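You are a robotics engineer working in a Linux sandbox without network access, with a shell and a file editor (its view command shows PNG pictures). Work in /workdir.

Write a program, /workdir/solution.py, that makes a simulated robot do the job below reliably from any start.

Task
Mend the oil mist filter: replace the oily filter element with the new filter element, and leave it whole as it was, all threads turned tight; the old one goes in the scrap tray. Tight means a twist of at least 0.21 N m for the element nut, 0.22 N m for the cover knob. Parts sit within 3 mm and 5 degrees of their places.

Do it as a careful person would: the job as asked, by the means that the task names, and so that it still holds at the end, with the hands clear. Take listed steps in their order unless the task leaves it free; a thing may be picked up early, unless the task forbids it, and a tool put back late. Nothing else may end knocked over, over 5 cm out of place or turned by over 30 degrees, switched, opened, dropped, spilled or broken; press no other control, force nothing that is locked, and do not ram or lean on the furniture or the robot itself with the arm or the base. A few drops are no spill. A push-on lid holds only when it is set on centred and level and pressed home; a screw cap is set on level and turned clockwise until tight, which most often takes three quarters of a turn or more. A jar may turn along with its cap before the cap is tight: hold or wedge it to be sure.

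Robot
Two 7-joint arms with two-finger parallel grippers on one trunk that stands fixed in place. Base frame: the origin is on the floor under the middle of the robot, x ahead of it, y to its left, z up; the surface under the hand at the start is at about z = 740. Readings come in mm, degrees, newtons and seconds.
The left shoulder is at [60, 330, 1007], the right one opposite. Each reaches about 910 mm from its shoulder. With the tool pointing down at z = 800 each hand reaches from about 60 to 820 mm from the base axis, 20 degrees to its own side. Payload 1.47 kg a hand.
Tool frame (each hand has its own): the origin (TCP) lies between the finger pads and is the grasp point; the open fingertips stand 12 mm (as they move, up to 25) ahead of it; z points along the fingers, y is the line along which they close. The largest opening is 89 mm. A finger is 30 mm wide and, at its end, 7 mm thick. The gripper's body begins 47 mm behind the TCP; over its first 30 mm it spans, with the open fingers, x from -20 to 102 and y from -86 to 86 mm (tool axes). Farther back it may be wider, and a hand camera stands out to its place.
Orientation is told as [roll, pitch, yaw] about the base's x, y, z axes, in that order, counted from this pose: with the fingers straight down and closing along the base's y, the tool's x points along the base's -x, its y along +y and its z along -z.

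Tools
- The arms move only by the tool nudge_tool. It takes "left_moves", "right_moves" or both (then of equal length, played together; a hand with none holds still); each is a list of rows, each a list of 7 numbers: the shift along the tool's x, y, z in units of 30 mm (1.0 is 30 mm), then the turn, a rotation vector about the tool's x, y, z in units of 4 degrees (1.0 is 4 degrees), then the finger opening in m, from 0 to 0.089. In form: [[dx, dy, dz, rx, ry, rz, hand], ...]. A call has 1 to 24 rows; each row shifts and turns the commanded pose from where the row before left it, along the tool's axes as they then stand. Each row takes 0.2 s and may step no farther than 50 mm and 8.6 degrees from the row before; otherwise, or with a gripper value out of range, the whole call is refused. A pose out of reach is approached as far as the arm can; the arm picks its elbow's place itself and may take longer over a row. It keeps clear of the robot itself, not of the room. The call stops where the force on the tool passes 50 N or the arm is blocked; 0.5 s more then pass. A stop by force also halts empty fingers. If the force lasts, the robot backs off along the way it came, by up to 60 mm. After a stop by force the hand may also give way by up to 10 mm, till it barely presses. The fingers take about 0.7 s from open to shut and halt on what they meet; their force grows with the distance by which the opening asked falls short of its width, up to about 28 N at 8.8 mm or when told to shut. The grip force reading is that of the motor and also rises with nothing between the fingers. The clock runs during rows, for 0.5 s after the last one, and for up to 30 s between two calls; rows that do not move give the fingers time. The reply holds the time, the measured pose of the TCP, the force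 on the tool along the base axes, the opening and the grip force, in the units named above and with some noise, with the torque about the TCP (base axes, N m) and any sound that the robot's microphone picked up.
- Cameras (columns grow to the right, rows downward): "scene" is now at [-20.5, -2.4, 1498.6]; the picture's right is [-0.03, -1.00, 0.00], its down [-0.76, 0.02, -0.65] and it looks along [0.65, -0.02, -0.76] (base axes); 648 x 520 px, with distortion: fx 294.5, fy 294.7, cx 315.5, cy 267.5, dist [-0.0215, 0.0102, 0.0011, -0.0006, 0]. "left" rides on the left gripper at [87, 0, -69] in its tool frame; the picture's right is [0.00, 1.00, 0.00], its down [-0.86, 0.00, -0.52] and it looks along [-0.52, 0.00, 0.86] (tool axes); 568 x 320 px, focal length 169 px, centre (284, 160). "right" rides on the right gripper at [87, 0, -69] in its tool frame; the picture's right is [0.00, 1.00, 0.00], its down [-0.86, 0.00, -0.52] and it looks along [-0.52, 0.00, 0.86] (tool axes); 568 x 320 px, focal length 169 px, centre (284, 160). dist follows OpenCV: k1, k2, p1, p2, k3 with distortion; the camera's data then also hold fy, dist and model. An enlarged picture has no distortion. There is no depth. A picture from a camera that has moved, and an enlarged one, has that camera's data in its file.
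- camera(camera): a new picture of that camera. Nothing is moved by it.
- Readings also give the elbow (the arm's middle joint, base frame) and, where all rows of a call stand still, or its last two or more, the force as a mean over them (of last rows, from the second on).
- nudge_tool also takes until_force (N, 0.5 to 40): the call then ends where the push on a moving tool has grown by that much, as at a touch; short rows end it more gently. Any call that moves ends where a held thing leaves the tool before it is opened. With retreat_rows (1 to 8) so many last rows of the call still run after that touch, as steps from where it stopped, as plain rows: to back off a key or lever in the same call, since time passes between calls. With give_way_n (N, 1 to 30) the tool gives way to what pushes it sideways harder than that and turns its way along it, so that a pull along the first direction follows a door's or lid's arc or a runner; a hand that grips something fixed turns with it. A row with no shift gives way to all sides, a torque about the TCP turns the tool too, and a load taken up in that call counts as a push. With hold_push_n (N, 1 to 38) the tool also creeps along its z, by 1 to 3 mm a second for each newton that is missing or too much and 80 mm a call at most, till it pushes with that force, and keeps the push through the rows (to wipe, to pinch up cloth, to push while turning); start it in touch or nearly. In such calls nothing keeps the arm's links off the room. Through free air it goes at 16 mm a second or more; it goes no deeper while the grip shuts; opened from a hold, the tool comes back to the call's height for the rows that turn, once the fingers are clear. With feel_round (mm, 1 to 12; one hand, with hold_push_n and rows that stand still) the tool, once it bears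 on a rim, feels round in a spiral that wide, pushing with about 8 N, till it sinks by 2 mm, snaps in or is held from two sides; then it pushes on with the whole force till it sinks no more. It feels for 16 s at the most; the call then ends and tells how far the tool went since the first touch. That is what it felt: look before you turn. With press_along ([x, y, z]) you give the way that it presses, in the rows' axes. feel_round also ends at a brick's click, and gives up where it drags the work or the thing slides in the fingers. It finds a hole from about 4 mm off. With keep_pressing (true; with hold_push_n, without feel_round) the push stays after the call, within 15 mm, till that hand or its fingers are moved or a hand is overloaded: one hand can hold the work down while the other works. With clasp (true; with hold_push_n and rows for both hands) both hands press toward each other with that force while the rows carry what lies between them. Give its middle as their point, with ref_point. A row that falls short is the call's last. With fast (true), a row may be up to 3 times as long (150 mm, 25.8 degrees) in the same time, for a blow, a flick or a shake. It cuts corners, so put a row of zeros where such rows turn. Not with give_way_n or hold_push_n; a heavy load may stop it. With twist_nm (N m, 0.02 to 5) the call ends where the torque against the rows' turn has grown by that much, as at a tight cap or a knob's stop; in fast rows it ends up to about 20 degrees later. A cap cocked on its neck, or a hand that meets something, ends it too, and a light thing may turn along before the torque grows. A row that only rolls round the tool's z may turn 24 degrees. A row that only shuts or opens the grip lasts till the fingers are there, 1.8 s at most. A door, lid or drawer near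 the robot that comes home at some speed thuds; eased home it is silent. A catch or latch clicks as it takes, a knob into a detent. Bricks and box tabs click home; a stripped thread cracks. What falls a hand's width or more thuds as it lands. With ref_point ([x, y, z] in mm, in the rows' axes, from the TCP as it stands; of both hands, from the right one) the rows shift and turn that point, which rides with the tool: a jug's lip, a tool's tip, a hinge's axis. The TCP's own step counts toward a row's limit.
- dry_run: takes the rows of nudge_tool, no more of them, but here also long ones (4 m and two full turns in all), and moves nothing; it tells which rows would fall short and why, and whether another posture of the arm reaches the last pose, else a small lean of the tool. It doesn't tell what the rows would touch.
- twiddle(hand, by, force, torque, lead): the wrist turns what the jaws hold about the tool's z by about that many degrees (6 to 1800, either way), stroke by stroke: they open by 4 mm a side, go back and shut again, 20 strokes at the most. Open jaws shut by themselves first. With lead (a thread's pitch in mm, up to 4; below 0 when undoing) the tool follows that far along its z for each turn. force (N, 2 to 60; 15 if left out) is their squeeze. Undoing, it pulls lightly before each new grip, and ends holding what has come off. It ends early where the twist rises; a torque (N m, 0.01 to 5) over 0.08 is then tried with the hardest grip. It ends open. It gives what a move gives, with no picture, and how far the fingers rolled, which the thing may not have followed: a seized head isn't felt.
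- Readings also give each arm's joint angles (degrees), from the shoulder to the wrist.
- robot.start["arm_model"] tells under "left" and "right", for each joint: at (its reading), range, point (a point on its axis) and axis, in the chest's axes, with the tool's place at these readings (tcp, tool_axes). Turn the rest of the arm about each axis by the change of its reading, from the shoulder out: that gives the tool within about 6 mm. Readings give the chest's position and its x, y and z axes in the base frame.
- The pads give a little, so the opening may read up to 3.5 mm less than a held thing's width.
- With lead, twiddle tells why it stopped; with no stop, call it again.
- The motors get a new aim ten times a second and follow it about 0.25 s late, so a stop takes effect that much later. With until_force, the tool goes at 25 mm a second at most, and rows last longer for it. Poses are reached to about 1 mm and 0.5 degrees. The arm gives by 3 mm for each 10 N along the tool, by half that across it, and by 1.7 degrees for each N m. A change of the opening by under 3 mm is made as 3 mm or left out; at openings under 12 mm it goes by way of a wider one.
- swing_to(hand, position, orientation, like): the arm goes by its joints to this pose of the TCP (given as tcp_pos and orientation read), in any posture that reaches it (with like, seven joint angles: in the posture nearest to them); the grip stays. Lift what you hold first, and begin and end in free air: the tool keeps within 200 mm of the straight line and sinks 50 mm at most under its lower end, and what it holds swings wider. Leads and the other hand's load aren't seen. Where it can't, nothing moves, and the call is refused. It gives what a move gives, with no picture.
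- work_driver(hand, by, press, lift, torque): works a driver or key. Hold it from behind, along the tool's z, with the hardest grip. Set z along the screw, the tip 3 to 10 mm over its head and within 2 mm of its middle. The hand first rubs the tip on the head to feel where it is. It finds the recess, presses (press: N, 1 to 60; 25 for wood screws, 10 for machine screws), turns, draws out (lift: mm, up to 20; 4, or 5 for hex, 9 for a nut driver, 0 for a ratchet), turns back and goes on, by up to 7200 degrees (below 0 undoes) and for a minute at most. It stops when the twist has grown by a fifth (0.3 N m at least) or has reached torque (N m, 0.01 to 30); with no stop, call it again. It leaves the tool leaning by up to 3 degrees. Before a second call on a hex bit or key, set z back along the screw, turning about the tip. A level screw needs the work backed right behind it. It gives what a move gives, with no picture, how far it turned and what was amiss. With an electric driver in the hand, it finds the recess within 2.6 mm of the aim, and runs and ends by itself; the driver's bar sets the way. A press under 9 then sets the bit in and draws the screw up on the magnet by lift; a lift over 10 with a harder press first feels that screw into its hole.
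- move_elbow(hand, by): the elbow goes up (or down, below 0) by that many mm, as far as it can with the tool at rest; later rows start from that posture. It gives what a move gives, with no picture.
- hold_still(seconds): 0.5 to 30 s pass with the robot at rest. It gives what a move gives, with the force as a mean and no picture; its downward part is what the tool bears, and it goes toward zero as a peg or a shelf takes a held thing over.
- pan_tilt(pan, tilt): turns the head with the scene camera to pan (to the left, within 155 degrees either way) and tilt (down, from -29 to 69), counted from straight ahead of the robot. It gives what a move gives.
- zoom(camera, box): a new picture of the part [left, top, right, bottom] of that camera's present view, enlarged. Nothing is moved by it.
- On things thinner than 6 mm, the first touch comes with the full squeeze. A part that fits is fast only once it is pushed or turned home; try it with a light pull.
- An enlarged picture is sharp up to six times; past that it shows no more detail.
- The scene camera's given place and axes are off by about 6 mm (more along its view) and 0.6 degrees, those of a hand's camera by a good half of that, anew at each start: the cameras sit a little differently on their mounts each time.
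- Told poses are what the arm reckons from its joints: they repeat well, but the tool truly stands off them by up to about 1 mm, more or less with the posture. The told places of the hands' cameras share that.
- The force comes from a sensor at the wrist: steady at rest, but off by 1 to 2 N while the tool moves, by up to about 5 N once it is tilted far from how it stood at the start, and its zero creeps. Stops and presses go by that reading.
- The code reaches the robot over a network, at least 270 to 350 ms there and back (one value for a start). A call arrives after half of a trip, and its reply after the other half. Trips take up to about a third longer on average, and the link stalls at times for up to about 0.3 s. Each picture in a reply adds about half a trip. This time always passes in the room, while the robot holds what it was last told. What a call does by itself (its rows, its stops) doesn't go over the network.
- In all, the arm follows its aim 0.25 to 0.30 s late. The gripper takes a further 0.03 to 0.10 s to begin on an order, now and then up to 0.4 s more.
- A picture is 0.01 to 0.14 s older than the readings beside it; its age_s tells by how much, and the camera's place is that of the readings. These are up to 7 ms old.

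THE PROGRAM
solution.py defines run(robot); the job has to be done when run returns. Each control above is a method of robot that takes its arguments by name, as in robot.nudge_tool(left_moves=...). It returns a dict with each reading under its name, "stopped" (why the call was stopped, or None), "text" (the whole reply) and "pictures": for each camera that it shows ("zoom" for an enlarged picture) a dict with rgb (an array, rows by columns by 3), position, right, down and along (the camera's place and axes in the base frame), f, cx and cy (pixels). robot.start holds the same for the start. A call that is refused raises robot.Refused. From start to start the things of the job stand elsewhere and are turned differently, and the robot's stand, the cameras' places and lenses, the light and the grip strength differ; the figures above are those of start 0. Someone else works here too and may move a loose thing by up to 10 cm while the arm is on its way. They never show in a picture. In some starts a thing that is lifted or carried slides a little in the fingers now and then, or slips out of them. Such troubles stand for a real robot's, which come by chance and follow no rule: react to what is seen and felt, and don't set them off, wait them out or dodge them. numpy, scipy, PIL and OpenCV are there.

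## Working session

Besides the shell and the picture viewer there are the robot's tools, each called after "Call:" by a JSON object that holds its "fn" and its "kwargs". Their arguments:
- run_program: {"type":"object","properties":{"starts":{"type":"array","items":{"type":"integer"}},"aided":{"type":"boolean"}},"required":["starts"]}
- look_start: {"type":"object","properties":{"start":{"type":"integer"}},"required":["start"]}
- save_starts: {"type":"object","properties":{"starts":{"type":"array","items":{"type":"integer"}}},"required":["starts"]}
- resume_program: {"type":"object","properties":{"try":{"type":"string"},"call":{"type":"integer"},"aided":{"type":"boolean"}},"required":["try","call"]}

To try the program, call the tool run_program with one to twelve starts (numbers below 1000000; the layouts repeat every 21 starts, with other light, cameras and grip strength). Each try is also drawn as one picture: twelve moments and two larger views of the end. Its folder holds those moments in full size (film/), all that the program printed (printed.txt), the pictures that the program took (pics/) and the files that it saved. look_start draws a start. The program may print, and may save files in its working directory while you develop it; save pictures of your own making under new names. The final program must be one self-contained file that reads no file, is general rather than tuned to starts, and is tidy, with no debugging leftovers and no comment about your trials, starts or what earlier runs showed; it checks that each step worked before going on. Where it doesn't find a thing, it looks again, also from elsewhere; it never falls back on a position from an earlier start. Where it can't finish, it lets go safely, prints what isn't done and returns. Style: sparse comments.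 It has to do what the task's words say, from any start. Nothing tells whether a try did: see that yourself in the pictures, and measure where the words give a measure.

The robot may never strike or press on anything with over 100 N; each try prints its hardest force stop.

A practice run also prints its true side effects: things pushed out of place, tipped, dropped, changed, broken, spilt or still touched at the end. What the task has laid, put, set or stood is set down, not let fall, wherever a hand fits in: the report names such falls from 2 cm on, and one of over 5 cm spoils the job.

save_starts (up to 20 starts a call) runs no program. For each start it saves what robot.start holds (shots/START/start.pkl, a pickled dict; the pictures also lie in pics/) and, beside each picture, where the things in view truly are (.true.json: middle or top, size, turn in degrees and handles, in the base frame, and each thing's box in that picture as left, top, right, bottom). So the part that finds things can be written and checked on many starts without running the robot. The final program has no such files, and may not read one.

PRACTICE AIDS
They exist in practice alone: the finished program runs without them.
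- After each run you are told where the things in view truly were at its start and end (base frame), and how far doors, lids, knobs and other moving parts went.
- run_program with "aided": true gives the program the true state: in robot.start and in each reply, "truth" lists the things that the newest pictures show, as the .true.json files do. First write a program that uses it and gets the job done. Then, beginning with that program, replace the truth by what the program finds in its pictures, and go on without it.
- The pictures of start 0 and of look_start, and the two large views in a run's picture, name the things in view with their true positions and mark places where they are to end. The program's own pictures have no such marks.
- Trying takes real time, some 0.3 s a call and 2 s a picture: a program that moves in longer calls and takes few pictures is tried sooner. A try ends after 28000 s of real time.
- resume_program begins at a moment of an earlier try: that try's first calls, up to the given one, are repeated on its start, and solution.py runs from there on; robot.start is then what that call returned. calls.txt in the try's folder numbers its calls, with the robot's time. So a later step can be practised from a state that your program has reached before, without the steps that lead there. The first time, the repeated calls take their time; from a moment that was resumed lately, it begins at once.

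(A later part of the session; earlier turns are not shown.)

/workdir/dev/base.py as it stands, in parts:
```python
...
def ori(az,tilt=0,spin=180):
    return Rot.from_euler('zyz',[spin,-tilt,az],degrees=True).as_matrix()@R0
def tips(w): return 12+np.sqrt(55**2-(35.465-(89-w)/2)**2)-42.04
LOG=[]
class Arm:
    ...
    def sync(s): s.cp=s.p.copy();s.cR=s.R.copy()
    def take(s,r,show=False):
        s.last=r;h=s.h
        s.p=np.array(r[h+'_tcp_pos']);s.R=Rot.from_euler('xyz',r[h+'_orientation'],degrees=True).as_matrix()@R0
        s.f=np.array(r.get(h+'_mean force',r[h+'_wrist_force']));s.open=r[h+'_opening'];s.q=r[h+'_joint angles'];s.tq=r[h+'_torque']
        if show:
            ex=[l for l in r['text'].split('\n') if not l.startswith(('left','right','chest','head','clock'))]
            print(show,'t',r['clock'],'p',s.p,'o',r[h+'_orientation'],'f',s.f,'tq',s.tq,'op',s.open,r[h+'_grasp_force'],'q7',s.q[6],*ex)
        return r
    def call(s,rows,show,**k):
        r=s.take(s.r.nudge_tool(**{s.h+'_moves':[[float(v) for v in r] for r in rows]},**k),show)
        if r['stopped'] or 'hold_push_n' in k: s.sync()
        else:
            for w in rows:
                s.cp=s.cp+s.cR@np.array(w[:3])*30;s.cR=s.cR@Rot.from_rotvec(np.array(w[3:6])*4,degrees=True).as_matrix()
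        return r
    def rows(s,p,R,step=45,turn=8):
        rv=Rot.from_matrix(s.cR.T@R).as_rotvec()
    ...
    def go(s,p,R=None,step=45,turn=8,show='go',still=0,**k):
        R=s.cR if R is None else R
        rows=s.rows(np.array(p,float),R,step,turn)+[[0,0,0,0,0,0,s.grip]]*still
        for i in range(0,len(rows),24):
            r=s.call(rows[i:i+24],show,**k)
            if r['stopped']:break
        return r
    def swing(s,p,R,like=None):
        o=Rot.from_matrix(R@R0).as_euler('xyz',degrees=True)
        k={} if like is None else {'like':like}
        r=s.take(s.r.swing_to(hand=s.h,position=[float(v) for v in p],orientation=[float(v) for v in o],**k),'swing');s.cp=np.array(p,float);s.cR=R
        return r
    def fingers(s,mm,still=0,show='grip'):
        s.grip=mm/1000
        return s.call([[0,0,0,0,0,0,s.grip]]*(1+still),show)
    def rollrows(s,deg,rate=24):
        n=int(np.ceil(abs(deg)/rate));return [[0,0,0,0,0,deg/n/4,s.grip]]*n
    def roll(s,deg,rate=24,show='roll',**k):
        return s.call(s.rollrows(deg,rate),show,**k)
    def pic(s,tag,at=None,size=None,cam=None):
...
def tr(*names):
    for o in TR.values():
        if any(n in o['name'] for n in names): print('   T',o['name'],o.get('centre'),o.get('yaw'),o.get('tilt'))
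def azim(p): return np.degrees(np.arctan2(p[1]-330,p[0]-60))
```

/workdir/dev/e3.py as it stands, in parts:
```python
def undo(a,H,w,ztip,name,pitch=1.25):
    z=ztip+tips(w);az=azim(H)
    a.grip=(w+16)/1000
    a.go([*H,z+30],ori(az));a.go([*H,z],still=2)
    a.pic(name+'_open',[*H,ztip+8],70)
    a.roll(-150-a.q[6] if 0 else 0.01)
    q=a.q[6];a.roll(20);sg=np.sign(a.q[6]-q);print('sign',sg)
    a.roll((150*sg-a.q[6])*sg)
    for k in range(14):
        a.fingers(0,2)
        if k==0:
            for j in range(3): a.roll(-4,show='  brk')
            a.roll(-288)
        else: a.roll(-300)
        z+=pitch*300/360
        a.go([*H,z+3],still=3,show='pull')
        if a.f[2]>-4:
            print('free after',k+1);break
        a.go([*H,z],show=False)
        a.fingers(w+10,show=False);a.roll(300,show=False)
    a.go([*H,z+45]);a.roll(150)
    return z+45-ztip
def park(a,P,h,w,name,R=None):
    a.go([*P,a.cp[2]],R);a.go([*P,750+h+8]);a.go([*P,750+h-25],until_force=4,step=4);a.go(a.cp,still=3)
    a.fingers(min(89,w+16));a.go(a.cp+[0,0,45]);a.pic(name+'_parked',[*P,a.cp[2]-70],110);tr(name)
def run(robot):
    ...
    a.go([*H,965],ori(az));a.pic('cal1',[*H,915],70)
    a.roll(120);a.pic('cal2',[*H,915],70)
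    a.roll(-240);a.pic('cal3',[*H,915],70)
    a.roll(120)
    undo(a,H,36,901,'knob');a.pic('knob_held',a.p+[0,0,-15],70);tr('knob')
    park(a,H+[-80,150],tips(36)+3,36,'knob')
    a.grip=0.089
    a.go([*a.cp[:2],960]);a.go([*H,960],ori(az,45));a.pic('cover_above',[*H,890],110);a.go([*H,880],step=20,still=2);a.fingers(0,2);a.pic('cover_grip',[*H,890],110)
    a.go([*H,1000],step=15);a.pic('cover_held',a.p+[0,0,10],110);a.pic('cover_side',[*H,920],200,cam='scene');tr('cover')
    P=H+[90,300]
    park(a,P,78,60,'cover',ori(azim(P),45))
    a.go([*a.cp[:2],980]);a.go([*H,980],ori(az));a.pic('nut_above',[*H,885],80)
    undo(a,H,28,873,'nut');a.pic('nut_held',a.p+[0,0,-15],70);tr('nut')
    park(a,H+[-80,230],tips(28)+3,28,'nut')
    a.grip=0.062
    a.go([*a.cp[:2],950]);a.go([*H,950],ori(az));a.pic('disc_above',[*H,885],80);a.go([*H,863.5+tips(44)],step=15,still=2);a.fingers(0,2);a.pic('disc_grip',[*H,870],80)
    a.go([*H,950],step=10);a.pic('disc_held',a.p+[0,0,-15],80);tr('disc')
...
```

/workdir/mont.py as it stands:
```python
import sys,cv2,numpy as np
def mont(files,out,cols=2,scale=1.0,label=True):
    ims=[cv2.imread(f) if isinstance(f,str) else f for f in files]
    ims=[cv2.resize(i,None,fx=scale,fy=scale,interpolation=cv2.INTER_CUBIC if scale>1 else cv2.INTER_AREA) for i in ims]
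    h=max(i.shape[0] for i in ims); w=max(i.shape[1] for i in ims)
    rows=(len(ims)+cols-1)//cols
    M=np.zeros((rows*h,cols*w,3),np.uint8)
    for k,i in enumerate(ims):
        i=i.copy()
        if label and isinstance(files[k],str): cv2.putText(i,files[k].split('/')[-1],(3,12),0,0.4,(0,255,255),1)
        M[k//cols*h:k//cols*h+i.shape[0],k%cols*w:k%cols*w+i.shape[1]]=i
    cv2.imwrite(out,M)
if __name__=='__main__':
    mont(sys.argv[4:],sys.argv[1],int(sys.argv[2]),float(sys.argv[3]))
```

```bash
cd /workdir; python3 - <<'E'
s=open('dev/base.py').read()
s=s.replace("LOG=[]","LOG=[]\nimport builtins\nLF=open('log.txt','w')\ndef print(*a): builtins.print(*a,file=LF,flush=True)")
s=s.replace("ex=[l for","ex=[l[:70] for")
open('dev/base.py','w').write(s)
s=open('dev/e3.py').read()
i=s.index("    a.roll(-150-a.q");j=s.index("def park")
s=s[:i]+'''    a.roll(150+a.q[6],still=0) if 0 else a.roll(150+a.q[6])
    for k in range(16):
        f0=a.f[2];a.grip=0
        rows=[[0,0,0,0,0,0,0]]
        if k==0:
            a.fingers(0)
            for j in range(3): a.roll(-1.5,show='  brk')
            rows=a.rollrows(-295.5)
        else: rows+=a.rollrows(-300)
        a.call(rows+[[0,0,-(pitch*300/360+3)/30,0,0,0,0]]+[[0]*7]*3,'pull')
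        z+=pitch*300/360
        if a.f[2]-f0>-1.8:
            print('free after',k+1);break
        a.grip=(w+10)/1000
        a.call([[0,0,.1,0,0,0,0],[0,0,0,0,0,0,a.grip]]+a.rollrows(300),False)
    r=a.go([*H,z+45],until_force=6)
    if r['stopped']: raise SystemExit
    a.roll(150)
'''+s[j:]
s=s.replace("a.go([*H,1000],step=15)","assert not a.go([*H,1000],step=15,until_force=12)['stopped']")
open('dev/e3.py','w').write(s)
E
cat dev/base.py dev/e3.py > solution.py
```

```text
(no output)
```

Call:
{"fn": "run_program", "kwargs": {"starts": [0,10,13,5], "aided": true}}

```text
start 0: the program ran to its end; ended at 290 s after 134 calls; force stops 0; side effects: none; picture: runs/006_start0/film.png
truly, at the start (base frame, mm): new filter element middle [687.0, -18.0, 780.0], turned 30.0 degrees; pressure disc middle [590.0, 180.0, 866.0], turned -90.0 degrees; filter cover middle [590.0, 180.0, 850.0], turned -90.0 degrees; element nut middle [590.0, 180.0, 878.0], turned -90.0 degrees; cover knob middle [590.0, 180.0, 908.0], turned -90.0 degrees; oily filter element middle [590.0, 180.0, 832.0], turned -90.0 degrees; scrap top [535.0, -90.0, 754.0], turned -90.0 degrees; scrap tray middle [535.0, -90.0, 767.0], turned -90.0 degrees
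truly, at the end (base frame, mm): new filter element middle [687.0, -18.0, 780.0], turned 30.0 degrees; pressure disc middle [512.0, 489.0, 754.0], turned -90.0 degrees; filter cover middle [681.0, 480.0, 798.0], turned -61.0 degrees; element nut middle [510.0, 410.0, 758.0], turned -105.0 degrees; cover knob middle [511.0, 329.0, 760.0], turned 1.0 degrees; oily filter element middle [535.0, -91.0, 784.0], turned -116.0 degrees; scrap top [535.0, -90.0, 754.0], turned -90.0 degrees; mist filter housing middle [590.0, 180.0, 828.0], turned -90.0 degrees; mist filter kit board middle [620.0, 180.0, 749.0], turned -90.0 degrees; mist filter leaflet middle [890.0, 180.0, 873.0], turned -90.0 degrees; scrap tray middle [535.0, -90.0, 767.0], turned -90.0 degrees

start 10: the program ran to its end; ended at 58 s after 28 calls; force stops 0; side effects: mf knob is still touched; picture: runs/006_start10/film.png
truly, at the start (base frame, mm): new filter element middle [691.0, -56.0, 780.0], turned -114.0 degrees; pressure disc middle [690.0, 80.0, 866.0], turned -90.0 degrees; filter cover middle [690.0, 80.0, 850.0], turned -90.0 degrees; element nut middle [690.0, 80.0, 878.0], turned -90.0 degrees; cover knob middle [690.0, 80.0, 908.0], turned -90.0 degrees; oily filter element middle [690.0, 80.0, 832.0], turned -90.0 degrees; scrap top [635.0, -190.0, 754.0], turned -90.0 degrees
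truly, at the end (base frame, mm): new filter element middle [691.0, -56.0, 780.0], turned -114.0 degrees; pressure disc middle [690.0, 80.0, 866.0], turned -90.0 degrees; filter cover middle [690.0, 80.0, 850.0], turned -90.0 degrees; element nut middle [690.0, 80.0, 878.0], turned -90.0 degrees; cover knob middle [690.0, 80.0, 911.0], turned 90.0 degrees; oily filter element middle [690.0, 80.0, 832.0], turned -90.0 degrees; scrap top [635.0, -190.0, 754.0], turned -90.0 degrees; mist filter housing middle [690.0, 80.0, 828.0], turned -90.0 degrees; mist filter kit board middle [720.0, 80.0, 749.0], turned -90.0 degrees; mist filter leaflet middle [990.0, 80.0, 873.0], turned -90.0 degrees; scrap tray middle [635.0, -190.0, 767.0], turned -90.0 degrees

start 13: the program ran to its end; ended at 297 s after 134 calls; force stops 0; side effects: none; picture: runs/006_start13/film.png
truly, at the start (base frame, mm): new filter element middle [845.0, 8.0, 780.0], turned 107.0 degrees; pressure disc middle [690.0, 180.0, 866.0], turned -90.0 degrees; filter cover middle [690.0, 180.0, 850.0], turned -90.0 degrees; element nut middle [690.0, 180.0, 878.0], turned -90.0 degrees; cover knob middle [690.0, 180.0, 908.0], turned -90.0 degrees; oily filter element middle [690.0, 180.0, 832.0], turned -90.0 degrees; scrap top [635.0, -90.0, 754.0], turned -90.0 degrees; scrap tray middle [635.0, -90.0, 767.0], turned -90.0 degrees
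truly, at the end (base frame, mm): new filter element middle [845.0, 8.0, 780.0], turned 107.0 degrees; pressure disc middle [610.0, 490.0, 754.0], turned -90.0 degrees; filter cover middle [782.0, 479.0, 798.0], turned -65.0 degrees; element nut middle [611.0, 411.0, 758.0], turned -88.0 degrees; cover knob middle [610.0, 329.0, 760.0], turned 1.0 degrees; oily filter element middle [634.0, -91.0, 784.0], turned -113.0 degrees; scrap top [635.0, -90.0, 754.0], turned -90.0 degrees; mist filter housing middle [690.0, 180.0, 828.0], turned -90.0 degrees; mist filter kit board middle [720.0, 180.0, 749.0], turned -90.0 degrees; mist filter leaflet middle [990.0, 180.0, 873.0], turned -90.0 degrees; scrap tray middle [635.0, -90.0, 767.0], turned -90.0 degrees

start 5: the program ran to its end; ended at 308 s after 136 calls; force stops 0; side effects: none; picture: runs/006_start5/film.png
truly, at the start (base frame, mm): new filter element middle [691.0, 147.0, 780.0], turned -95.0 degrees; pressure disc middle [590.0, 180.0, 866.0], turned -90.0 degrees; filter cover middle [590.0, 180.0, 850.0], turned -90.0 degrees; element nut middle [590.0, 180.0, 878.0], turned -90.0 degrees; cover knob middle [590.0, 180.0, 908.0], turned -90.0 degrees; oily filter element middle [590.0, 180.0, 832.0], turned -90.0 degrees; scrap top [535.0, -90.0, 754.0], turned -90.0 degrees; scrap tray middle [535.0, -90.0, 767.0], turned -90.0 degrees; mist filter housing middle [590.0, 180.0, 828.0], turned -90.0 degrees
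truly, at the end (base frame, mm): new filter element middle [691.0, 147.0, 780.0], turned -95.0 degrees; pressure disc middle [510.0, 491.0, 754.0], turned -90.0 degrees; filter cover middle [682.0, 479.0, 798.0], turned -61.0 degrees; element nut middle [512.0, 409.0, 758.0], turned 48.0 degrees; cover knob middle [510.0, 330.0, 760.0], turned 0.0 degrees; oily filter element middle [534.0, -91.0, 784.0], turned -115.0 degrees; scrap top [535.0, -90.0, 754.0], turned -90.0 degrees; mist filter housing middle [590.0, 180.0, 828.0], turned -90.0 degrees; mist filter kit board middle [620.0, 180.0, 749.0], turned -90.0 degrees; mist filter leaflet middle [890.0, 180.0, 873.0], turned -90.0 degrees; scrap tray middle [535.0, -90.0, 767.0], turned -90.0 degrees
```

```bash
cd /workdir; ls runs; grep -E "^(pull|  brk|free|   T)" runs/006_start0/log.txt | cut -c1-130
```

```text
002_start0
003_start0
004_start0
005_start0
005_start10
005_start13
006_start0
006_start10
006_start13
006_start5
  brk t 30.4 p [590.2 179.7 925.9] o [0.1, 0.0, 16.1] f [0.2 0.6 0. ] tq [0.04, 0.04, -0.1] op 35.6 28.3 q7 -145.1
  brk t 31.5 p [590.2 179.7 925.9] o [0.1, 0.0, 17.6] f [ 0.2  0.2 -0.1] tq [0.01, 0.01, -0.09] op 35.6 27.9 q7 -143.7
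  brk t 32.5 p [590.2 179.7 925.9] o [0.1, 0.0, 19.0] f [ 0.1  0.3 -0.2] tq [0.0, -0.01, -0.09] op 35.6 27.9 q7 -142.4
pull t 36.8 p [590.  179.7 926.6] o [0.1, 0.1, -45.1] f [ 2.94 -0.81 -4.11] tq [-0.05, -0.01, -0.01] op 35.6 28.0 q7 144.8
pull t 45.5 p [589.9 179.7 927.3] o [0.0, -0.1, -45.0] f [ 2.39 -0.66 -5.37] tq [0.07, -0.12, 0.05] op 35.6 27.9 q7 144.6
pull t 54.2 p [589.6 180.1 928.6] o [-0.2, -0.1, -45.2] f [ 2.64 -0.58 -4.43] tq [-0.03, -0.11, -0.03] op 35.9 27.4 q7 144.2
pull t 63.2 p [590.1 179.6 929.6] o [0.1, 0.0, -44.9] f [ 3.3  -1.04 -3.79] tq [-0.02, -0.02, -0.02] op 35.6 27.7 q7 145.6
pull t 72.1 p [590.  179.8 930.6] o [-0.3, -0.1, -45.0] f [ 2.8  -0.48 -3.8 ] tq [-0.06, -0.02, -0.01] op 35.6 28.0 q7 145.1
pull t 80.8 p [589.9 179.9 931.5] o [0.2, 0.0, -45.0] f [ 2.33 -0.92 -4.2 ] tq [0.0, -0.13, 0.0] op 35.9 27.6 q7 145.2
pull t 90.0 p [590.  180.  932.4] o [0.0, 0.1, -45.1] f [ 2.12 -0.49 -6.1 ] tq [-0.04, 0.0, 0.02] op 35.6 27.6 q7 144.7
pull t 98.7 p [590.  180.1 936.7] o [0.0, -0.2, -45.2] f [ 0.04 -0.02 -0.29] tq [0.0, 0.02, 0.0] op 35.6 27.4 q7 144.5
free after 8
   T cover knob [590.0, 180.0, 960.0] 2.0 0
   T cover knob [511.0, 329.0, 760.0] 1.0 0
   T filter cover [589.0, 179.0, 969.0] -90.0 0
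   T cover knob [511.0, 329.0, 760.0] 1.0 0
   T filter cover [681.0, 480.0, 798.0] -61.0 0
   T cover knob [511.0, 329.0, 760.0] 1.0 0
  brk t 154.1 p [590.6 180.1 899. ] o [0.1, 0.1, 19.6] f [-0.1  2.5  0.2] tq [0.05, 0.0, -0.28] op 28.1 27.7 q7 -142.9
  brk t 155.2 p [590.5 180.1 898.9] o [0.2, 0.1, 21.1] f [ 0.1  0.9 -0.2] tq [0.03, 0.01, -0.25] op 28.1 27.9 q7 -141.3
  brk t 156.2 p [590.5 180.1 898.9] o [0.2, 0.1, 22.6] f [ 0.   0.3 -0.2] tq [0.04, 0.0, -0.24] op 28.1 28.1 q7 -139.9
pull t 160.5 p [589.8 180.3 899.6] o [-0.2, 0.4, -41.4] f [-1.52  2.02 -5.47] tq [0.01, 0.01, -0.02] op 27.5 27.5 q7 143.7
pull t 169.2 p [590.5 179.6 901.2] o [0.0, 0.1, -41.6] f [ 1.46  0.05 -4.13] tq [0.0, -0.03, 0.0] op 28.1 28.8 q7 143.2
pull t 177.9 p [590.3 179.4 901.4] o [-0.1, 0.0, -41.3] f [ 2.05 -0.34 -6.72] tq [0.0, -0.07, 0.04] op 28.1 28.3 q7 143.8
pull t 186.8 p [590.2 179.7 902.6] o [-0.1, 0.0, -41.5] f [ 2.23 -0.08 -6.3 ] tq [0.03, -0.07, 0.04] op 27.5 27.3 q7 144.0
pull t 195.5 p [590.  180.  903.3] o [0.0, 0.0, -41.3] f [ 2.58 -0.55 -5.1 ] tq [-0.01, -0.07, 0.0] op 28.1 27.6 q7 143.5
pull t 204.4 p [589.9 180.  904.9] o [-0.1, 0.0, -41.3] f [ 2.19 -1.06 -5.56] tq [0.0, -0.06, 0.04] op 28.1 27.4 q7 143.9
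pull t 213.1 p [590.3 179.5 905.4] o [0.0, -0.1, -41.7] f [ 1.86 -0.42 -6.77] tq [0.03, -0.06, 0.04] op 27.3 28.1 q7 143.8
pull t 222.0 p [590.  179.4 909.3] o [-0.2, 0.2, -41.3] f [-0.18 -0.16 -0.61] tq [0.06, -0.03, 0.01] op 28.1 28.2 q7 144.4
free after 8
   T element nut [591.0, 180.0, 930.0] -105.0 0
   T element nut [510.0, 410.0, 758.0] -105.0 0
   T pressure disc [590.0, 180.0, 929.0] -90.0 0
   T pressure disc [512.0, 489.0, 754.0] -90.0 0
   T oily filter element [589.0, 179.0, 954.0] -90.0 0
   T oily filter element [535.0, -91.0, 784.0] -116.0 0
```

```bash
cd /workdir; tail -12 runs/006_start10/log.txt | cut -c1-200; cat > dev/show.py <<'E'
import sys,pickle,cv2,numpy as np
sys.path.insert(0,'/workdir')
from mont import mont
def show(run,tags,out='pics/a.png',cols=3,scale=1.0):
    L=pickle.load(open(f'/workdir/runs/{run}/log.pkl','rb'));ims=[]
    for e in L:
        if any(e['tag']==t or (t.endswith('*') and e['tag'].startswith(t[:-1])) for t in tags):
            i=np.ascontiguousarray(e['pic']['rgb'][...,::-1]);
            if i.shape[0]>320: i=cv2.resize(i,None,fx=320/i.shape[0],fy=320/i.shape[0],interpolation=cv2.INTER_AREA)
            cv2.putText(i,e['tag'],(3,12),0,0.45,(0,255,255),1);ims.append(i)
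    mont(ims,out,cols,scale)
if __name__=='__main__': show(sys.argv[1],sys.argv[2:])
E
python3 dev/show.py 006_start0 over cal* knob_* cover_* nut_above
```

```text
go t 26.0 p [689.4  80.2 955.3] o [0.0, 0.0, 158.3] f [-0.1  0.2 -0.1] tq [-0.02, -0.02, 0.01] op 52.1 0.1 q7 -0.5
go t 27.4 p [689.5  80.1 925.2] o [0.0, -0.1, 158.3] f [ 0.12 -0.01 -0.63] tq [-0.01, -0.02, 0.01] op 52.1 0.1 q7 -0.5
roll t 30.3 p [689.7  79.8 925.3] o [0.0, 0.2, 8.6] f [ 0.   0.  -0.1] tq [0.0, 0.01, 0.0] op 52.1 0.1 q7 -142.4
grip t 31.5 p [689.7  80.9 925.6] o [0.3, 0.3, 9.0] f [-1.03  1.64  0.69] tq [0.0, 0.04, 0.05] op 35.5 28.0 q7 -142.2
  brk t 32.6 p [689.7  80.9 925.6] o [0.2, 0.0, 10.0] f [-2.4  3.3  0.5] tq [-0.01, -0.07, -0.1] op 35.5 28.2 q7 -141.0
  brk t 33.7 p [689.7  80.9 925.6] o [0.3, 0.0, 11.7] f [-0.2  2.3  0.4] tq [0.31, 0.0, -0.05] op 35.5 27.4 q7 -139.5
  brk t 34.8 p [689.7  80.9 925.6] o [0.3, 0.0, 13.3] f [0.2 2.7 0.2] tq [0.32, 0.01, -0.06] op 35.5 27.6 q7 -137.9
pull t 39.0 p [689.7  81.5 926.6] o [0.3, 0.2, -50.7] f [-0.26  3.9  -2.93] tq [0.17, -0.14, -0.02] op 35.5 27.1 q7 143.3
pull t 47.8 p [690.2  81.4 927.6] o [0.1, 0.1, -50.6] f [ 0.22  3.35 -3.11] tq [0.0, -0.1, 0.0] op 36.0 27.5 q7 143.3
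pull t 57.0 p [689.9  81.7 928.6] o [-0.3, 0.3, -50.7] f [-0.41  3.67 -1.87] tq [-0.09, 0.06, -0.02] op 35.5 27.8 q7 143.1
free after 3
go t 58.3 p [690.   81.7 928.6] o [-0.3, 0.3, -50.7] f [0.2 2.6 0.5] tq [-0.11, 0.18, 0.05] op 35.5 27.9 q7 143.1 stopped in row 1 (left hand): the force on the tool changed by as much
```

View /workdir/pics/a.png

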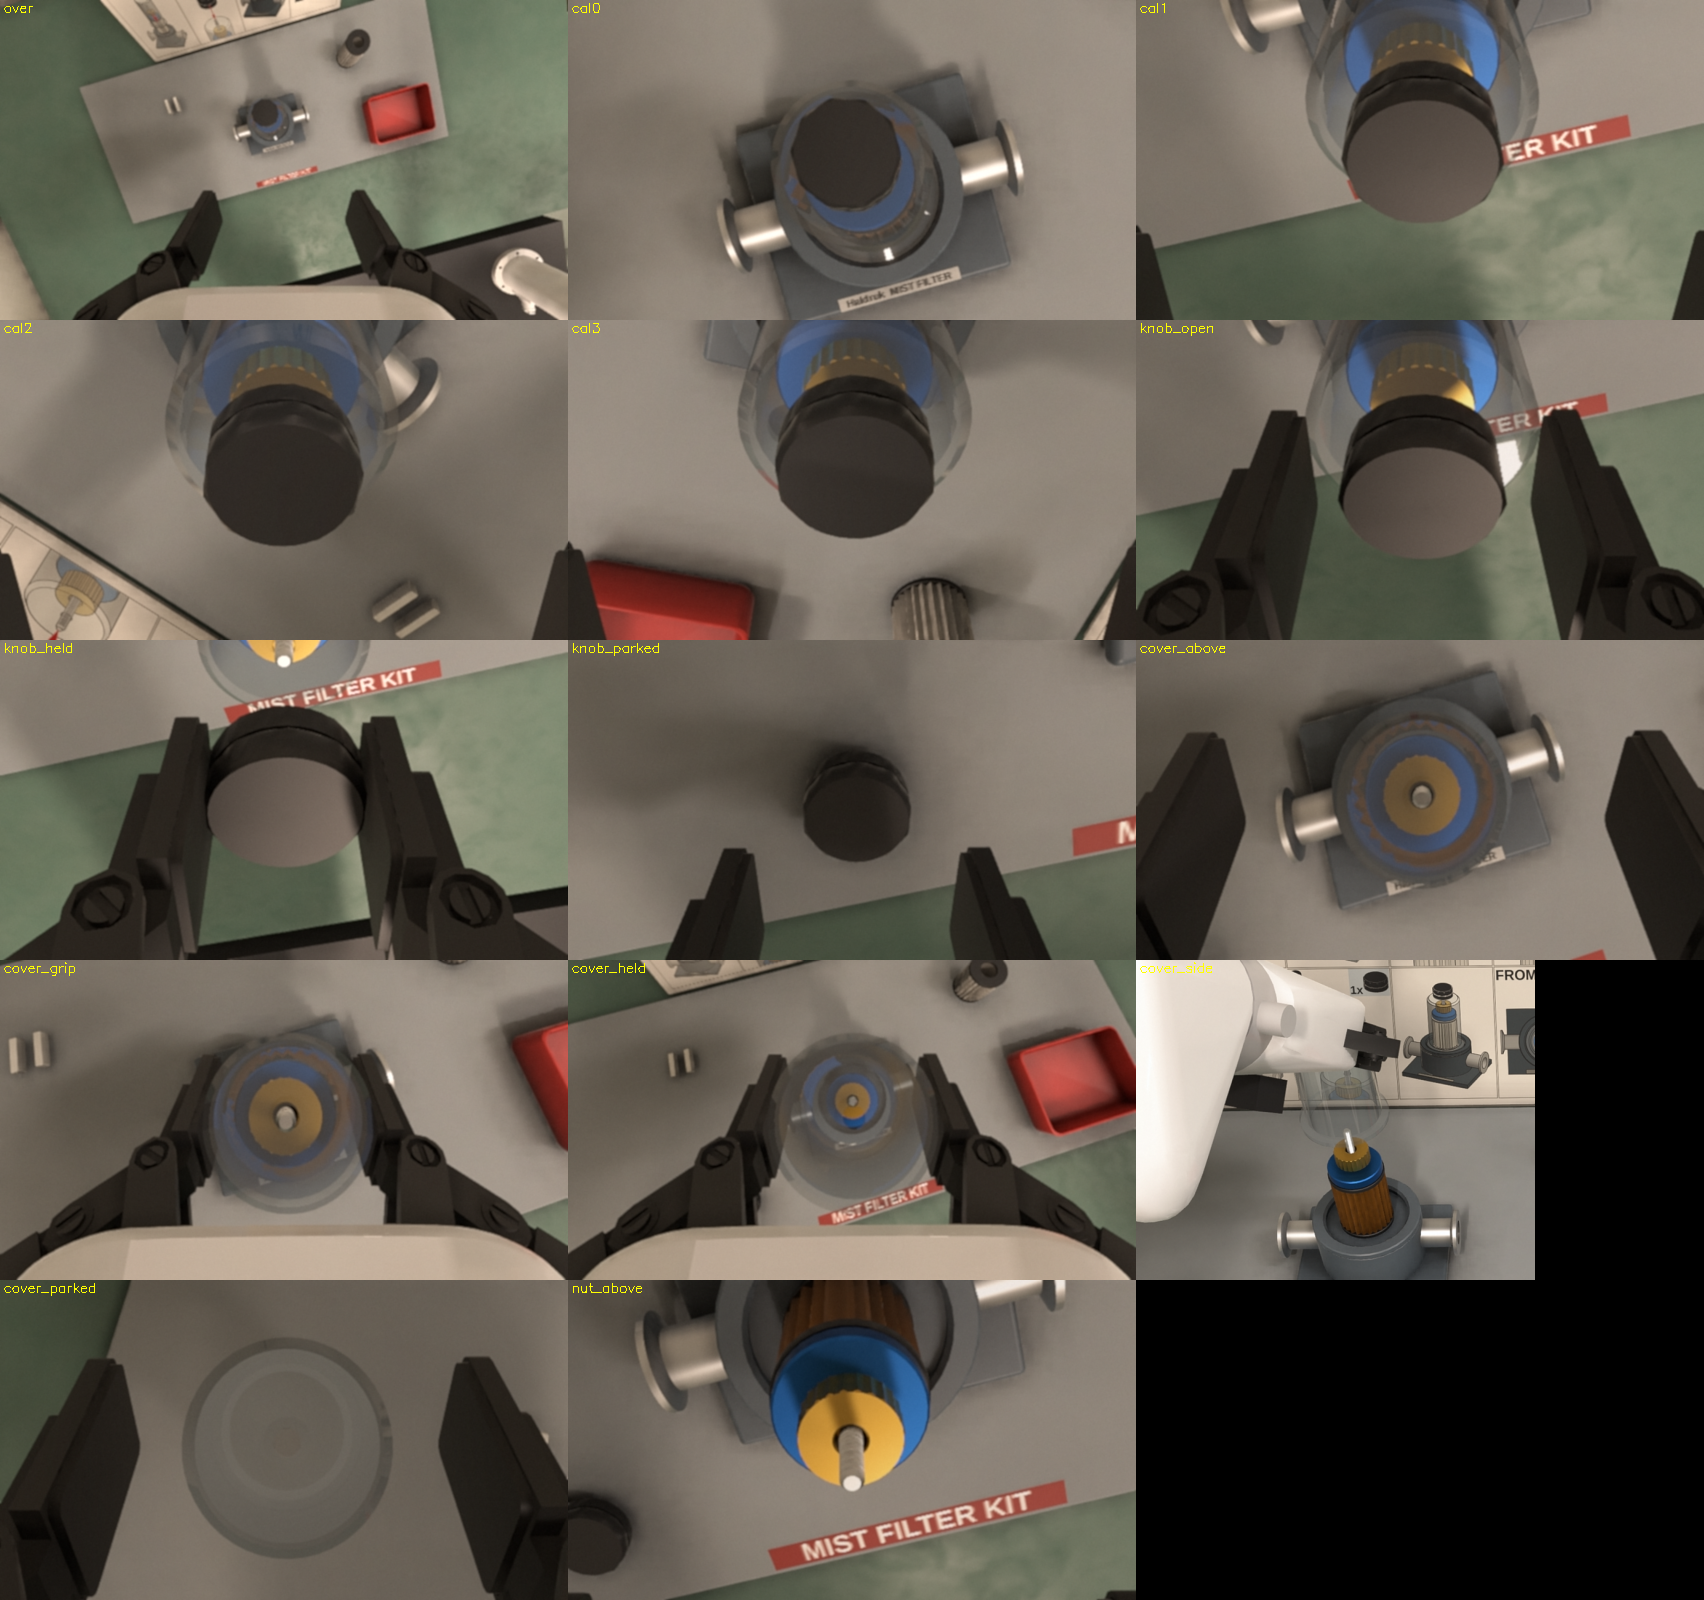

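```bash
cd /workdir; python3 dev/show.py 006_start0 nut_held nut_parked disc* old* oily* bare*; grep -v -E "^(pull|  brk|free|   T)" runs/006_start0/log.txt | sed -n '14,32p;38,62p' | cut -c1-125
```

```text
go t 105.7 p [509.4 329.7 978.7] o [0.2, 0.0, 164.9] f [-0.1  0.1 -0.2] tq [-0.01, -0.01, 0.02] op 35.6 27.4 q7 -14.3
go t 107.6 p [510.  329.5 785.4] o [0.1, 0.0, 165.0] f [ 0.4  0.  -0.1] tq [-0.01, 0.03, 0.0] op 35.6 27.5 q7 -19.3
go t 109.2 p [510.3 329.6 778.8] o [0.1, -0.1, 165.0] f [ 0.1  0.1 -0.2] tq [-0.02, 0.01, -0.01] op 35.6 28.0 q7 -20.8 stoppe
go t 110.8 p [510.3 329.5 778.8] o [0.1, -0.1, 164.9] f [0.11 0.25 0.19] tq [-0.02, 0.02, 0.0] op 35.6 28.1 q7 -20.8
grip t 112.1 p [510.3 329.5 778.7] o [0.1, -0.1, 164.9] f [0.1  0.11 0.03] tq [-0.04, -0.01, 0.0] op 51.6 0.1 q7 -20.8
go t 113.2 p [509.6 329.1 822.8] o [0.1, 0.0, 164.9] f [ 0.2  0.2 -0.6] tq [-0.01, 0.03, 0.0] op 51.6 0.2 q7 -18.3
go t 116.1 p [509.6 329.  958.3] o [0.1, 0.0, 164.9] f [0.2 0.3 0. ] tq [-0.04, 0.02, 0.0] op 88.3 0.0 q7 -14.2
go t 118.9 p [588.7 179.3 959.3] o [0.1, 45.0, 164.2] f [0.7 0.3 0.2] tq [-0.01, 0.1, -0.04] op 88.3 0.2 q7 -0.9
go t 121.4 p [588.6 179.1 879.6] o [0.2, 45.0, 164.2] f [0.77 0.17 0.09] tq [-0.01, 0.06, -0.03] op 88.3 0.1 q7 2.6
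grip t 123.3 p [588.9 179.4 879.9] o [0.4, 45.2, 164.3] f [0.64 0.46 1.31] tq [-0.05, 0.09, -0.04] op 57.5 28.3 q7 2.9
go t 129.4 p [588.8 181.5 998.8] o [0.1, 45.1, 164.5] f [ 1.3  1.8 -0.6] tq [-0.1, 0.13, -0.13] op 57.5 27.5 q7 1.7
go t 132.6 p [679.5 479.8 999.5] o [0.0, 45.0, -166.8] f [ 0.3 -0.1 -1.2] tq [0.04, -0.03, 0.0] op 57.5 28.3 q7 -13.2
go t 134.2 p [680.4 478.5 836. ] o [0.1, 45.4, -166.6] f [ 0.5  0.  -1.3] tq [0.01, -0.01, 0.01] op 57.5 27.8 q7 -24.5
go t 136.0 p [680.2 479.1 827.9] o [0.1, 45.3, -166.6] f [ 0.4 -0.1  0.1] tq [-0.04, 0.05, 0.01] op 57.5 27.7 q7 -24.2 stoppe
go t 137.6 p [679.4 478.9 827.7] o [0.1, 45.2, -166.7] f [ 0.6   0.23 -0.04] tq [-0.03, 0.05, 0.0] op 57.5 27.3 q7 -24.1
grip t 138.9 p [679.3 478.9 827.7] o [0.1, 45.2, -166.7] f [ 0.47  0.28 -0.14] tq [-0.01, 0.07, -0.01] op 75.9 0.0 q7 -24.1
go t 140.1 p [679.2 478.3 873. ] o [0.1, 45.2, -166.6] f [ 0.4 -0.1 -0.5] tq [0.03, -0.01, 0.03] op 75.9 0.1 q7 -24.6
go t 142.1 p [679.  479.7 979.8] o [0.1, 45.2, -166.7] f [ 0.6  0.2 -0.4] tq [-0.01, 0.03, -0.01] op 75.9 0.0 q7 -18.4
go t 145.2 p [591.1 181.1 980.6] o [0.2, 0.0, 164.3] f [-0.1 -0.2 -0.4] tq [0.04, -0.02, 0.01] op 75.9 0.0 q7 -2.7
roll t 226.8 p [591.1 179.6 951.8] o [0.0, -0.3, 168.5] f [ 0.4 -0.4 -0.7] tq [0.07, 0.06, 0.0] op 28.1 28.0 q7 0.4
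go t 229.4 p [509.1 409.6 951.6] o [0.0, -0.3, 168.7] f [ 0.1 -0.2 -0.5] tq [0.05, 0.01, 0.01] op 28.1 27.6 q7 -20.6
go t 231.0 p [508.7 409.8 787.1] o [0.0, -0.2, 168.7] f [ 0.1 -0.2 -0.5] tq [0.05, 0.03, 0.02] op 28.1 27.9 q7 -30.8
go t 232.7 p [510.  409.9 778.7] o [0.0, -0.3, 168.7] f [ 0.  -0.1 -0.2] tq [0.04, 0.03, 0.01] op 28.1 27.8 q7 -31.5 stopped 
go t 234.3 p [510.  409.9 778.7] o [0.0, -0.3, 168.7] f [0.22 0.08 0.14] tq [0.04, 0.04, 0.01] op 28.1 27.9 q7 -31.5
grip t 235.6 p [510.  409.8 778.6] o [0.0, -0.3, 168.7] f [ 0.22 -0.11  0.  ] tq [0.06, 0.03, 0.01] op 44.0 0.0 q7 -31.5
go t 236.6 p [509.5 409.5 823. ] o [-0.1, -0.2, 168.7] f [ 0.3 -0.5 -0.4] tq [0.09, 0.04, 0.01] op 44.0 0.1 q7 -27.5
go t 238.6 p [508.9 410.1 948.7] o [-0.1, -0.2, 168.7] f [ 0.3  0.  -0.6] tq [0.02, 0.06, 0.01] op 62.1 0.0 q7 -20.6
go t 241.4 p [588.  180.7 950.7] o [0.0, 0.3, 164.0] f [ 0.1  0.  -0.2] tq [0.01, 0.03, 0.01] op 62.1 0.1 q7 -3.4
go t 245.0 p [588.2 180.2 887.8] o [0.0, 0.3, 164.0] f [ 0.14 -0.27 -0.06] tq [0.07, 0.01, 0.01] op 62.1 0.2 q7 -5.1
grip t 246.6 p [588.3 180.2 887.7] o [-0.1, 0.3, 164.0] f [ 0.07 -0.33  0.05] tq [0.06, 0.01, 0.01] op 44.0 27.8 q7 -5.1
go t 249.3 p [588.5 179.9 950.5] o [0.1, 0.0, 164.0] f [ 0.1 -0.2 -0.7] tq [0.05, 0.02, 0.01] op 44.0 27.7 q7 -4.0
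go t 252.3 p [509.8 490.7 949.3] o [0.2, -0.1, 164.0] f [ 0.2 -0.4 -0.5] tq [0.06, 0.02, 0.02] op 44.0 27.4 q7 -37.1
go t 253.9 p [510.3 490.4 782.4] o [0.1, 0.0, 164.1] f [ 0.2  0.  -0.2] tq [0.01, 0.03, 0.01] op 44.0 28.8 q7 -47.9
go t 255.5 p [510.1 490.7 775.7] o [0.1, 0.0, 164.0] f [-0.1 -0.4  0.1] tq [0.08, -0.03, 0.0] op 44.0 27.7 q7 -48.6 stopped i
go t 257.2 p [510.1 489.9 775.6] o [0.1, 0.0, 164.0] f [-0.06 -0.23  0.16] tq [0.08, 0.01, 0.01] op 44.0 27.5 q7 -48.4
grip t 258.5 p [510.1 489.9 775.6] o [0.1, 0.0, 164.0] f [ 0.   -0.27  0.11] tq [0.07, 0.02, 0.01] op 59.7 0.0 q7 -48.4
go t 259.5 p [509.2 489.9 820.4] o [0.0, 0.1, 164.0] f [ 0.3 -0.6 -0.1] tq [0.1, 0.04, 0.01] op 59.7 0.1 q7 -44.6
go t 261.7 p [509.1 490.4 960.2] o [0.0, 0.0, 164.0] f [-0.2 -0.4  0. ] tq [0.07, -0.02, 0.02] op 70.5 0.0 q7 -36.7
go t 264.9 p [588.9 180.5 959.9] o [0.0, 40.1, 164.3] f [ 0.4 -0.5  0.1] tq [0.08, 0.06, 0.04] op 70.5 0.1 q7 1.7
go t 268.7 p [589.2 179.4 848.1] o [0.0, 40.1, 164.3] f [ 0.59 -0.2   0.02] tq [0.04, 0.02, 0.02] op 70.5 0.1 q7 -14.8
grip t 270.5 p [589.3 179.5 848.2] o [-0.1, 40.1, 164.3] f [ 0.55 -0.17  0.1 ] tq [0.03, 0.04, 0.01] op 45.9 27.8 q7 -14.8
go t 273.6 p [588.4 179.6 970.1] o [0.0, 40.1, 164.3] f [ 0.2 -0.5 -0.6] tq [0.07, 0.01, 0.05] op 45.9 28.2 q7 4.9
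go t 276.3 p [533.5 -90.9 969.7] o [0.0, 40.0, 138.4] f [ 0.4 -0.4 -0.7] tq [0.06, 0.05, 0.0] op 45.9 28.1 q7 -2.7
go t 277.9 p [534.5 -90.3 808.3] o [0.0, 40.1, 138.5] f [ 0.6 -0.5 -0.6] tq [0.08, 0.06, 0.02] op 45.9 28.2 q7 -5.2
```

View /workdir/pics/a.png

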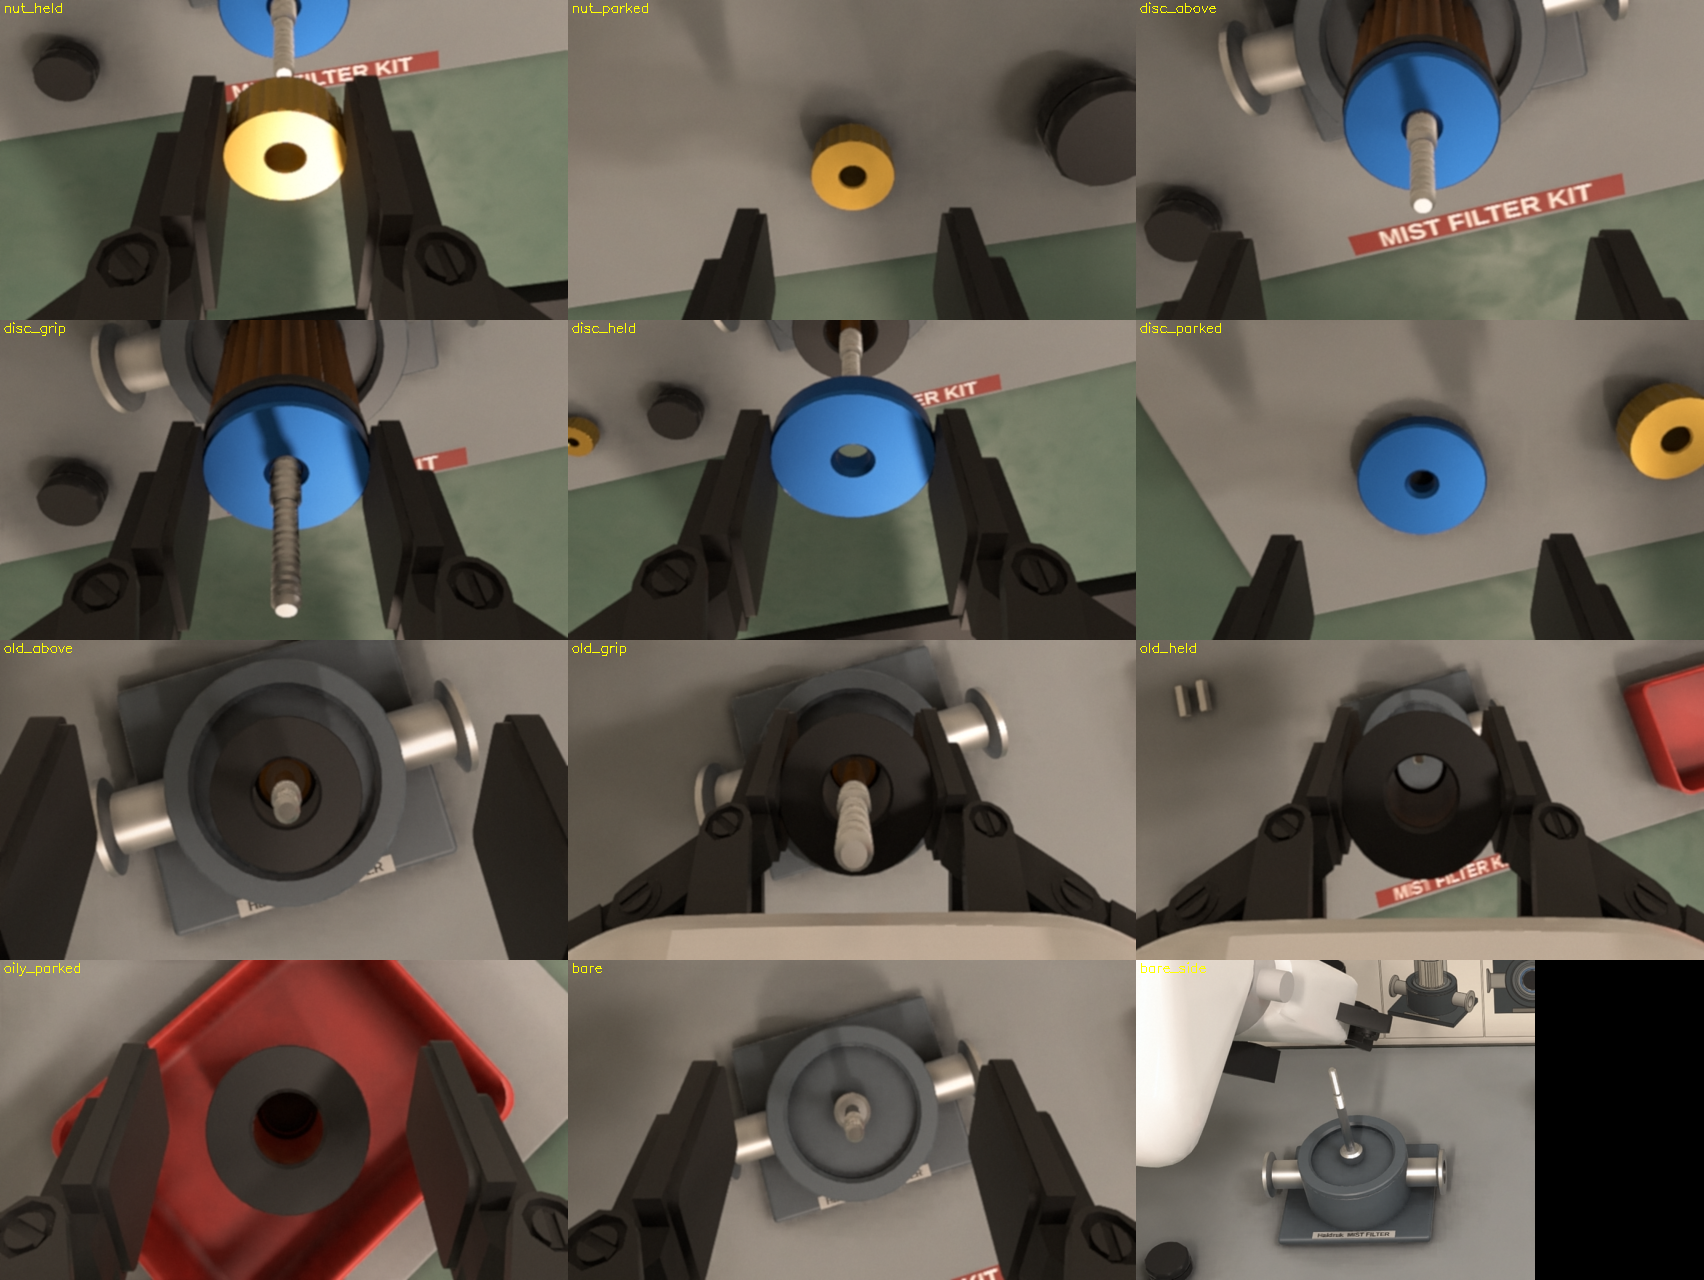

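```bash
cd /workdir; python3 - <<'E'
s=open('dev/base.py').read()
s=s.replace("""        if r['stopped'] or 'hold_push_n' in k: s.sync()
""","""        if r['stopped'] or 'hold_push_n' in k:
            if 'twist_nm' in k:
                d=Rot.from_matrix(s.cR.T@s.R).as_rotvec()
                m=s.cR.T@s.R;s.cR=s.cR@Rot.from_euler('z',np.arctan2(m[1,0]-m[0,1],m[0,0]+m[1,1])).as_matrix()
            s.cp[2]=s.p[2]
""")
s=s.replace("    def swing(","""    def settle(s,p,R=None):
        R=s.cR if R is None else R
        for i in range(3):
            s.go(p,R,still=2,show='settle')
            e=s.p-p
            if np.hypot(e[0],e[1])<0.6:break
            s.cp=s.cp+0.8*e;s.cR=Rot.from_rotvec(0.7*Rot.from_matrix(s.R@s.cR.T).as_rotvec()).as_matrix()@s.cR
    def swing(""")
open('dev/base.py','w').write(s)
E
cat > dev/e4.py <<'E'
def pick(a,P,z,w,R,name):
    a.grip=min(89,w+22)/1000
    a.go([*a.cp[:2],980]);a.go([*P,980],R);a.go([*P,z+60]);a.pic(name+'_pre',[*P,z-15],100);a.settle(np.array([*P,z+40]));a.go([*P,z],step=15,still=2);a.fingers(0,2)
def screw(a,H,w,name,zseat,goal):
    a.roll(-150+a.q[6]) if 0 else None
    for k in range(14):
        a.fingers(0,show=False)
        z=a.cp[2];print('z over seat',a.p[2]-zseat)
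        near=a.p[2]-zseat<2.6
        if k==0: a.go([*H,z-1.5],still=2,show='push')
        r=a.roll(145+a.q[6],rate=13 if near else 24,twist_nm=0.08);a.pic(name+'_s',[*H,a.p[2]-15],70);tr(name)
        if r['stopped']:break
        a.go([*H,a.p[2]+2.5],still=3,show='pull')
        a.go([*H,a.p[2]-1.5],show=False)
        a.fingers(w+10,show=False);a.roll(a.q[6]-145,show=False)
    a.fingers(w+10);a.roll(a.q[6]-100);a.fingers(0,2)
    for j in range(45):
        a.call(a.rollrows(2)+[[0]*7]*2,'  tight')
        if abs(a.tq[2])>goal:break
    a.fingers(w+14,2);a.go(a.cp+[0,0,50]);a.pic(name+'_done',[*H,900],90);tr(name)
def run(robot):
  try:
    a=Arm(robot);H=np.array([590,180.]);az=azim(H)
    N=np.array([687,-18.]);pick(a,N,796,46,ori(azim(N),40),'new')
    a.go([*N,970]);a.settle(np.array([*H,965]),ori(az,40));a.pic('new_held',a.p+[0,0,14],90);tr('new')
    a.go([*H,835],until_force=5);a.go(a.cp,still=3);a.fingers(66);a.go([*H,950]);a.pic('new_in',[*H,862],90);tr('new')
    P=np.array([512,489.]);pick(a,P,751.5+tips(44),44,ori(azim(P)),'disc')
    a.go([*P,950]);a.settle(np.array([*H,940]),ori(az));a.pic('disc_held',a.p+[0,0,-15],80);tr('disc')
    a.go([*H,875],until_force=5);a.go(a.cp,still=3);a.fingers(60);a.go([*H,950]);a.pic('disc_in',[*H,870],90);tr('disc')
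    P=np.array([510,410.]);pick(a,P,753+tips(28),28,ori(azim(P)),'nut')
    a.go([*P,950]);a.go([*H,945],ori(az));a.roll(a.q[6]-145);a.settle(np.array([*H,942]));a.pic('nut_held',a.p+[0,0,-15],80);tr('nut')
    a.go([*H,890],until_force=4);a.go(a.cp,still=3);a.pic('nut_on',a.p+[0,0,-15],80);tr('nut')
    screw(a,H,28,'nut',873+tips(28),0.30);a.roll(a.q[6])
    P=np.array([681,480.]);pick(a,P,828,58,ori(azim(P),45),'cover')
    a.go([*P,1000]);a.settle(np.array([*H,995]),ori(az,45));a.pic('cover_held',a.p+[0,0,14],110);tr('cover')
    a.go([*H,870],until_force=5);a.go(a.cp,still=3);a.fingers(80);a.go([*H,970]);a.pic('cover_in',[*H,890],110);tr('cover')
    P=np.array([511,329.]);pick(a,P,753+tips(36),36,ori(azim(P)),'knob')
    a.go([*P,950]);a.go([*H,945],ori(az));a.roll(a.q[6]-145);a.settle(np.array([*H,942]));a.pic('knob_held',a.p+[0,0,-15],80);tr('knob')
    a.go([*H,915],until_force=4);a.go(a.cp,still=3);a.pic('knob_on',a.p+[0,0,-15],80);tr('knob')
    screw(a,H,36,'knob',901+tips(36),0.9)
  finally: pickle.dump(LOG,open('log.pkl','wb'))
E
cat dev/base.py dev/e4.py > solution.py
```

```text
(no output)
```

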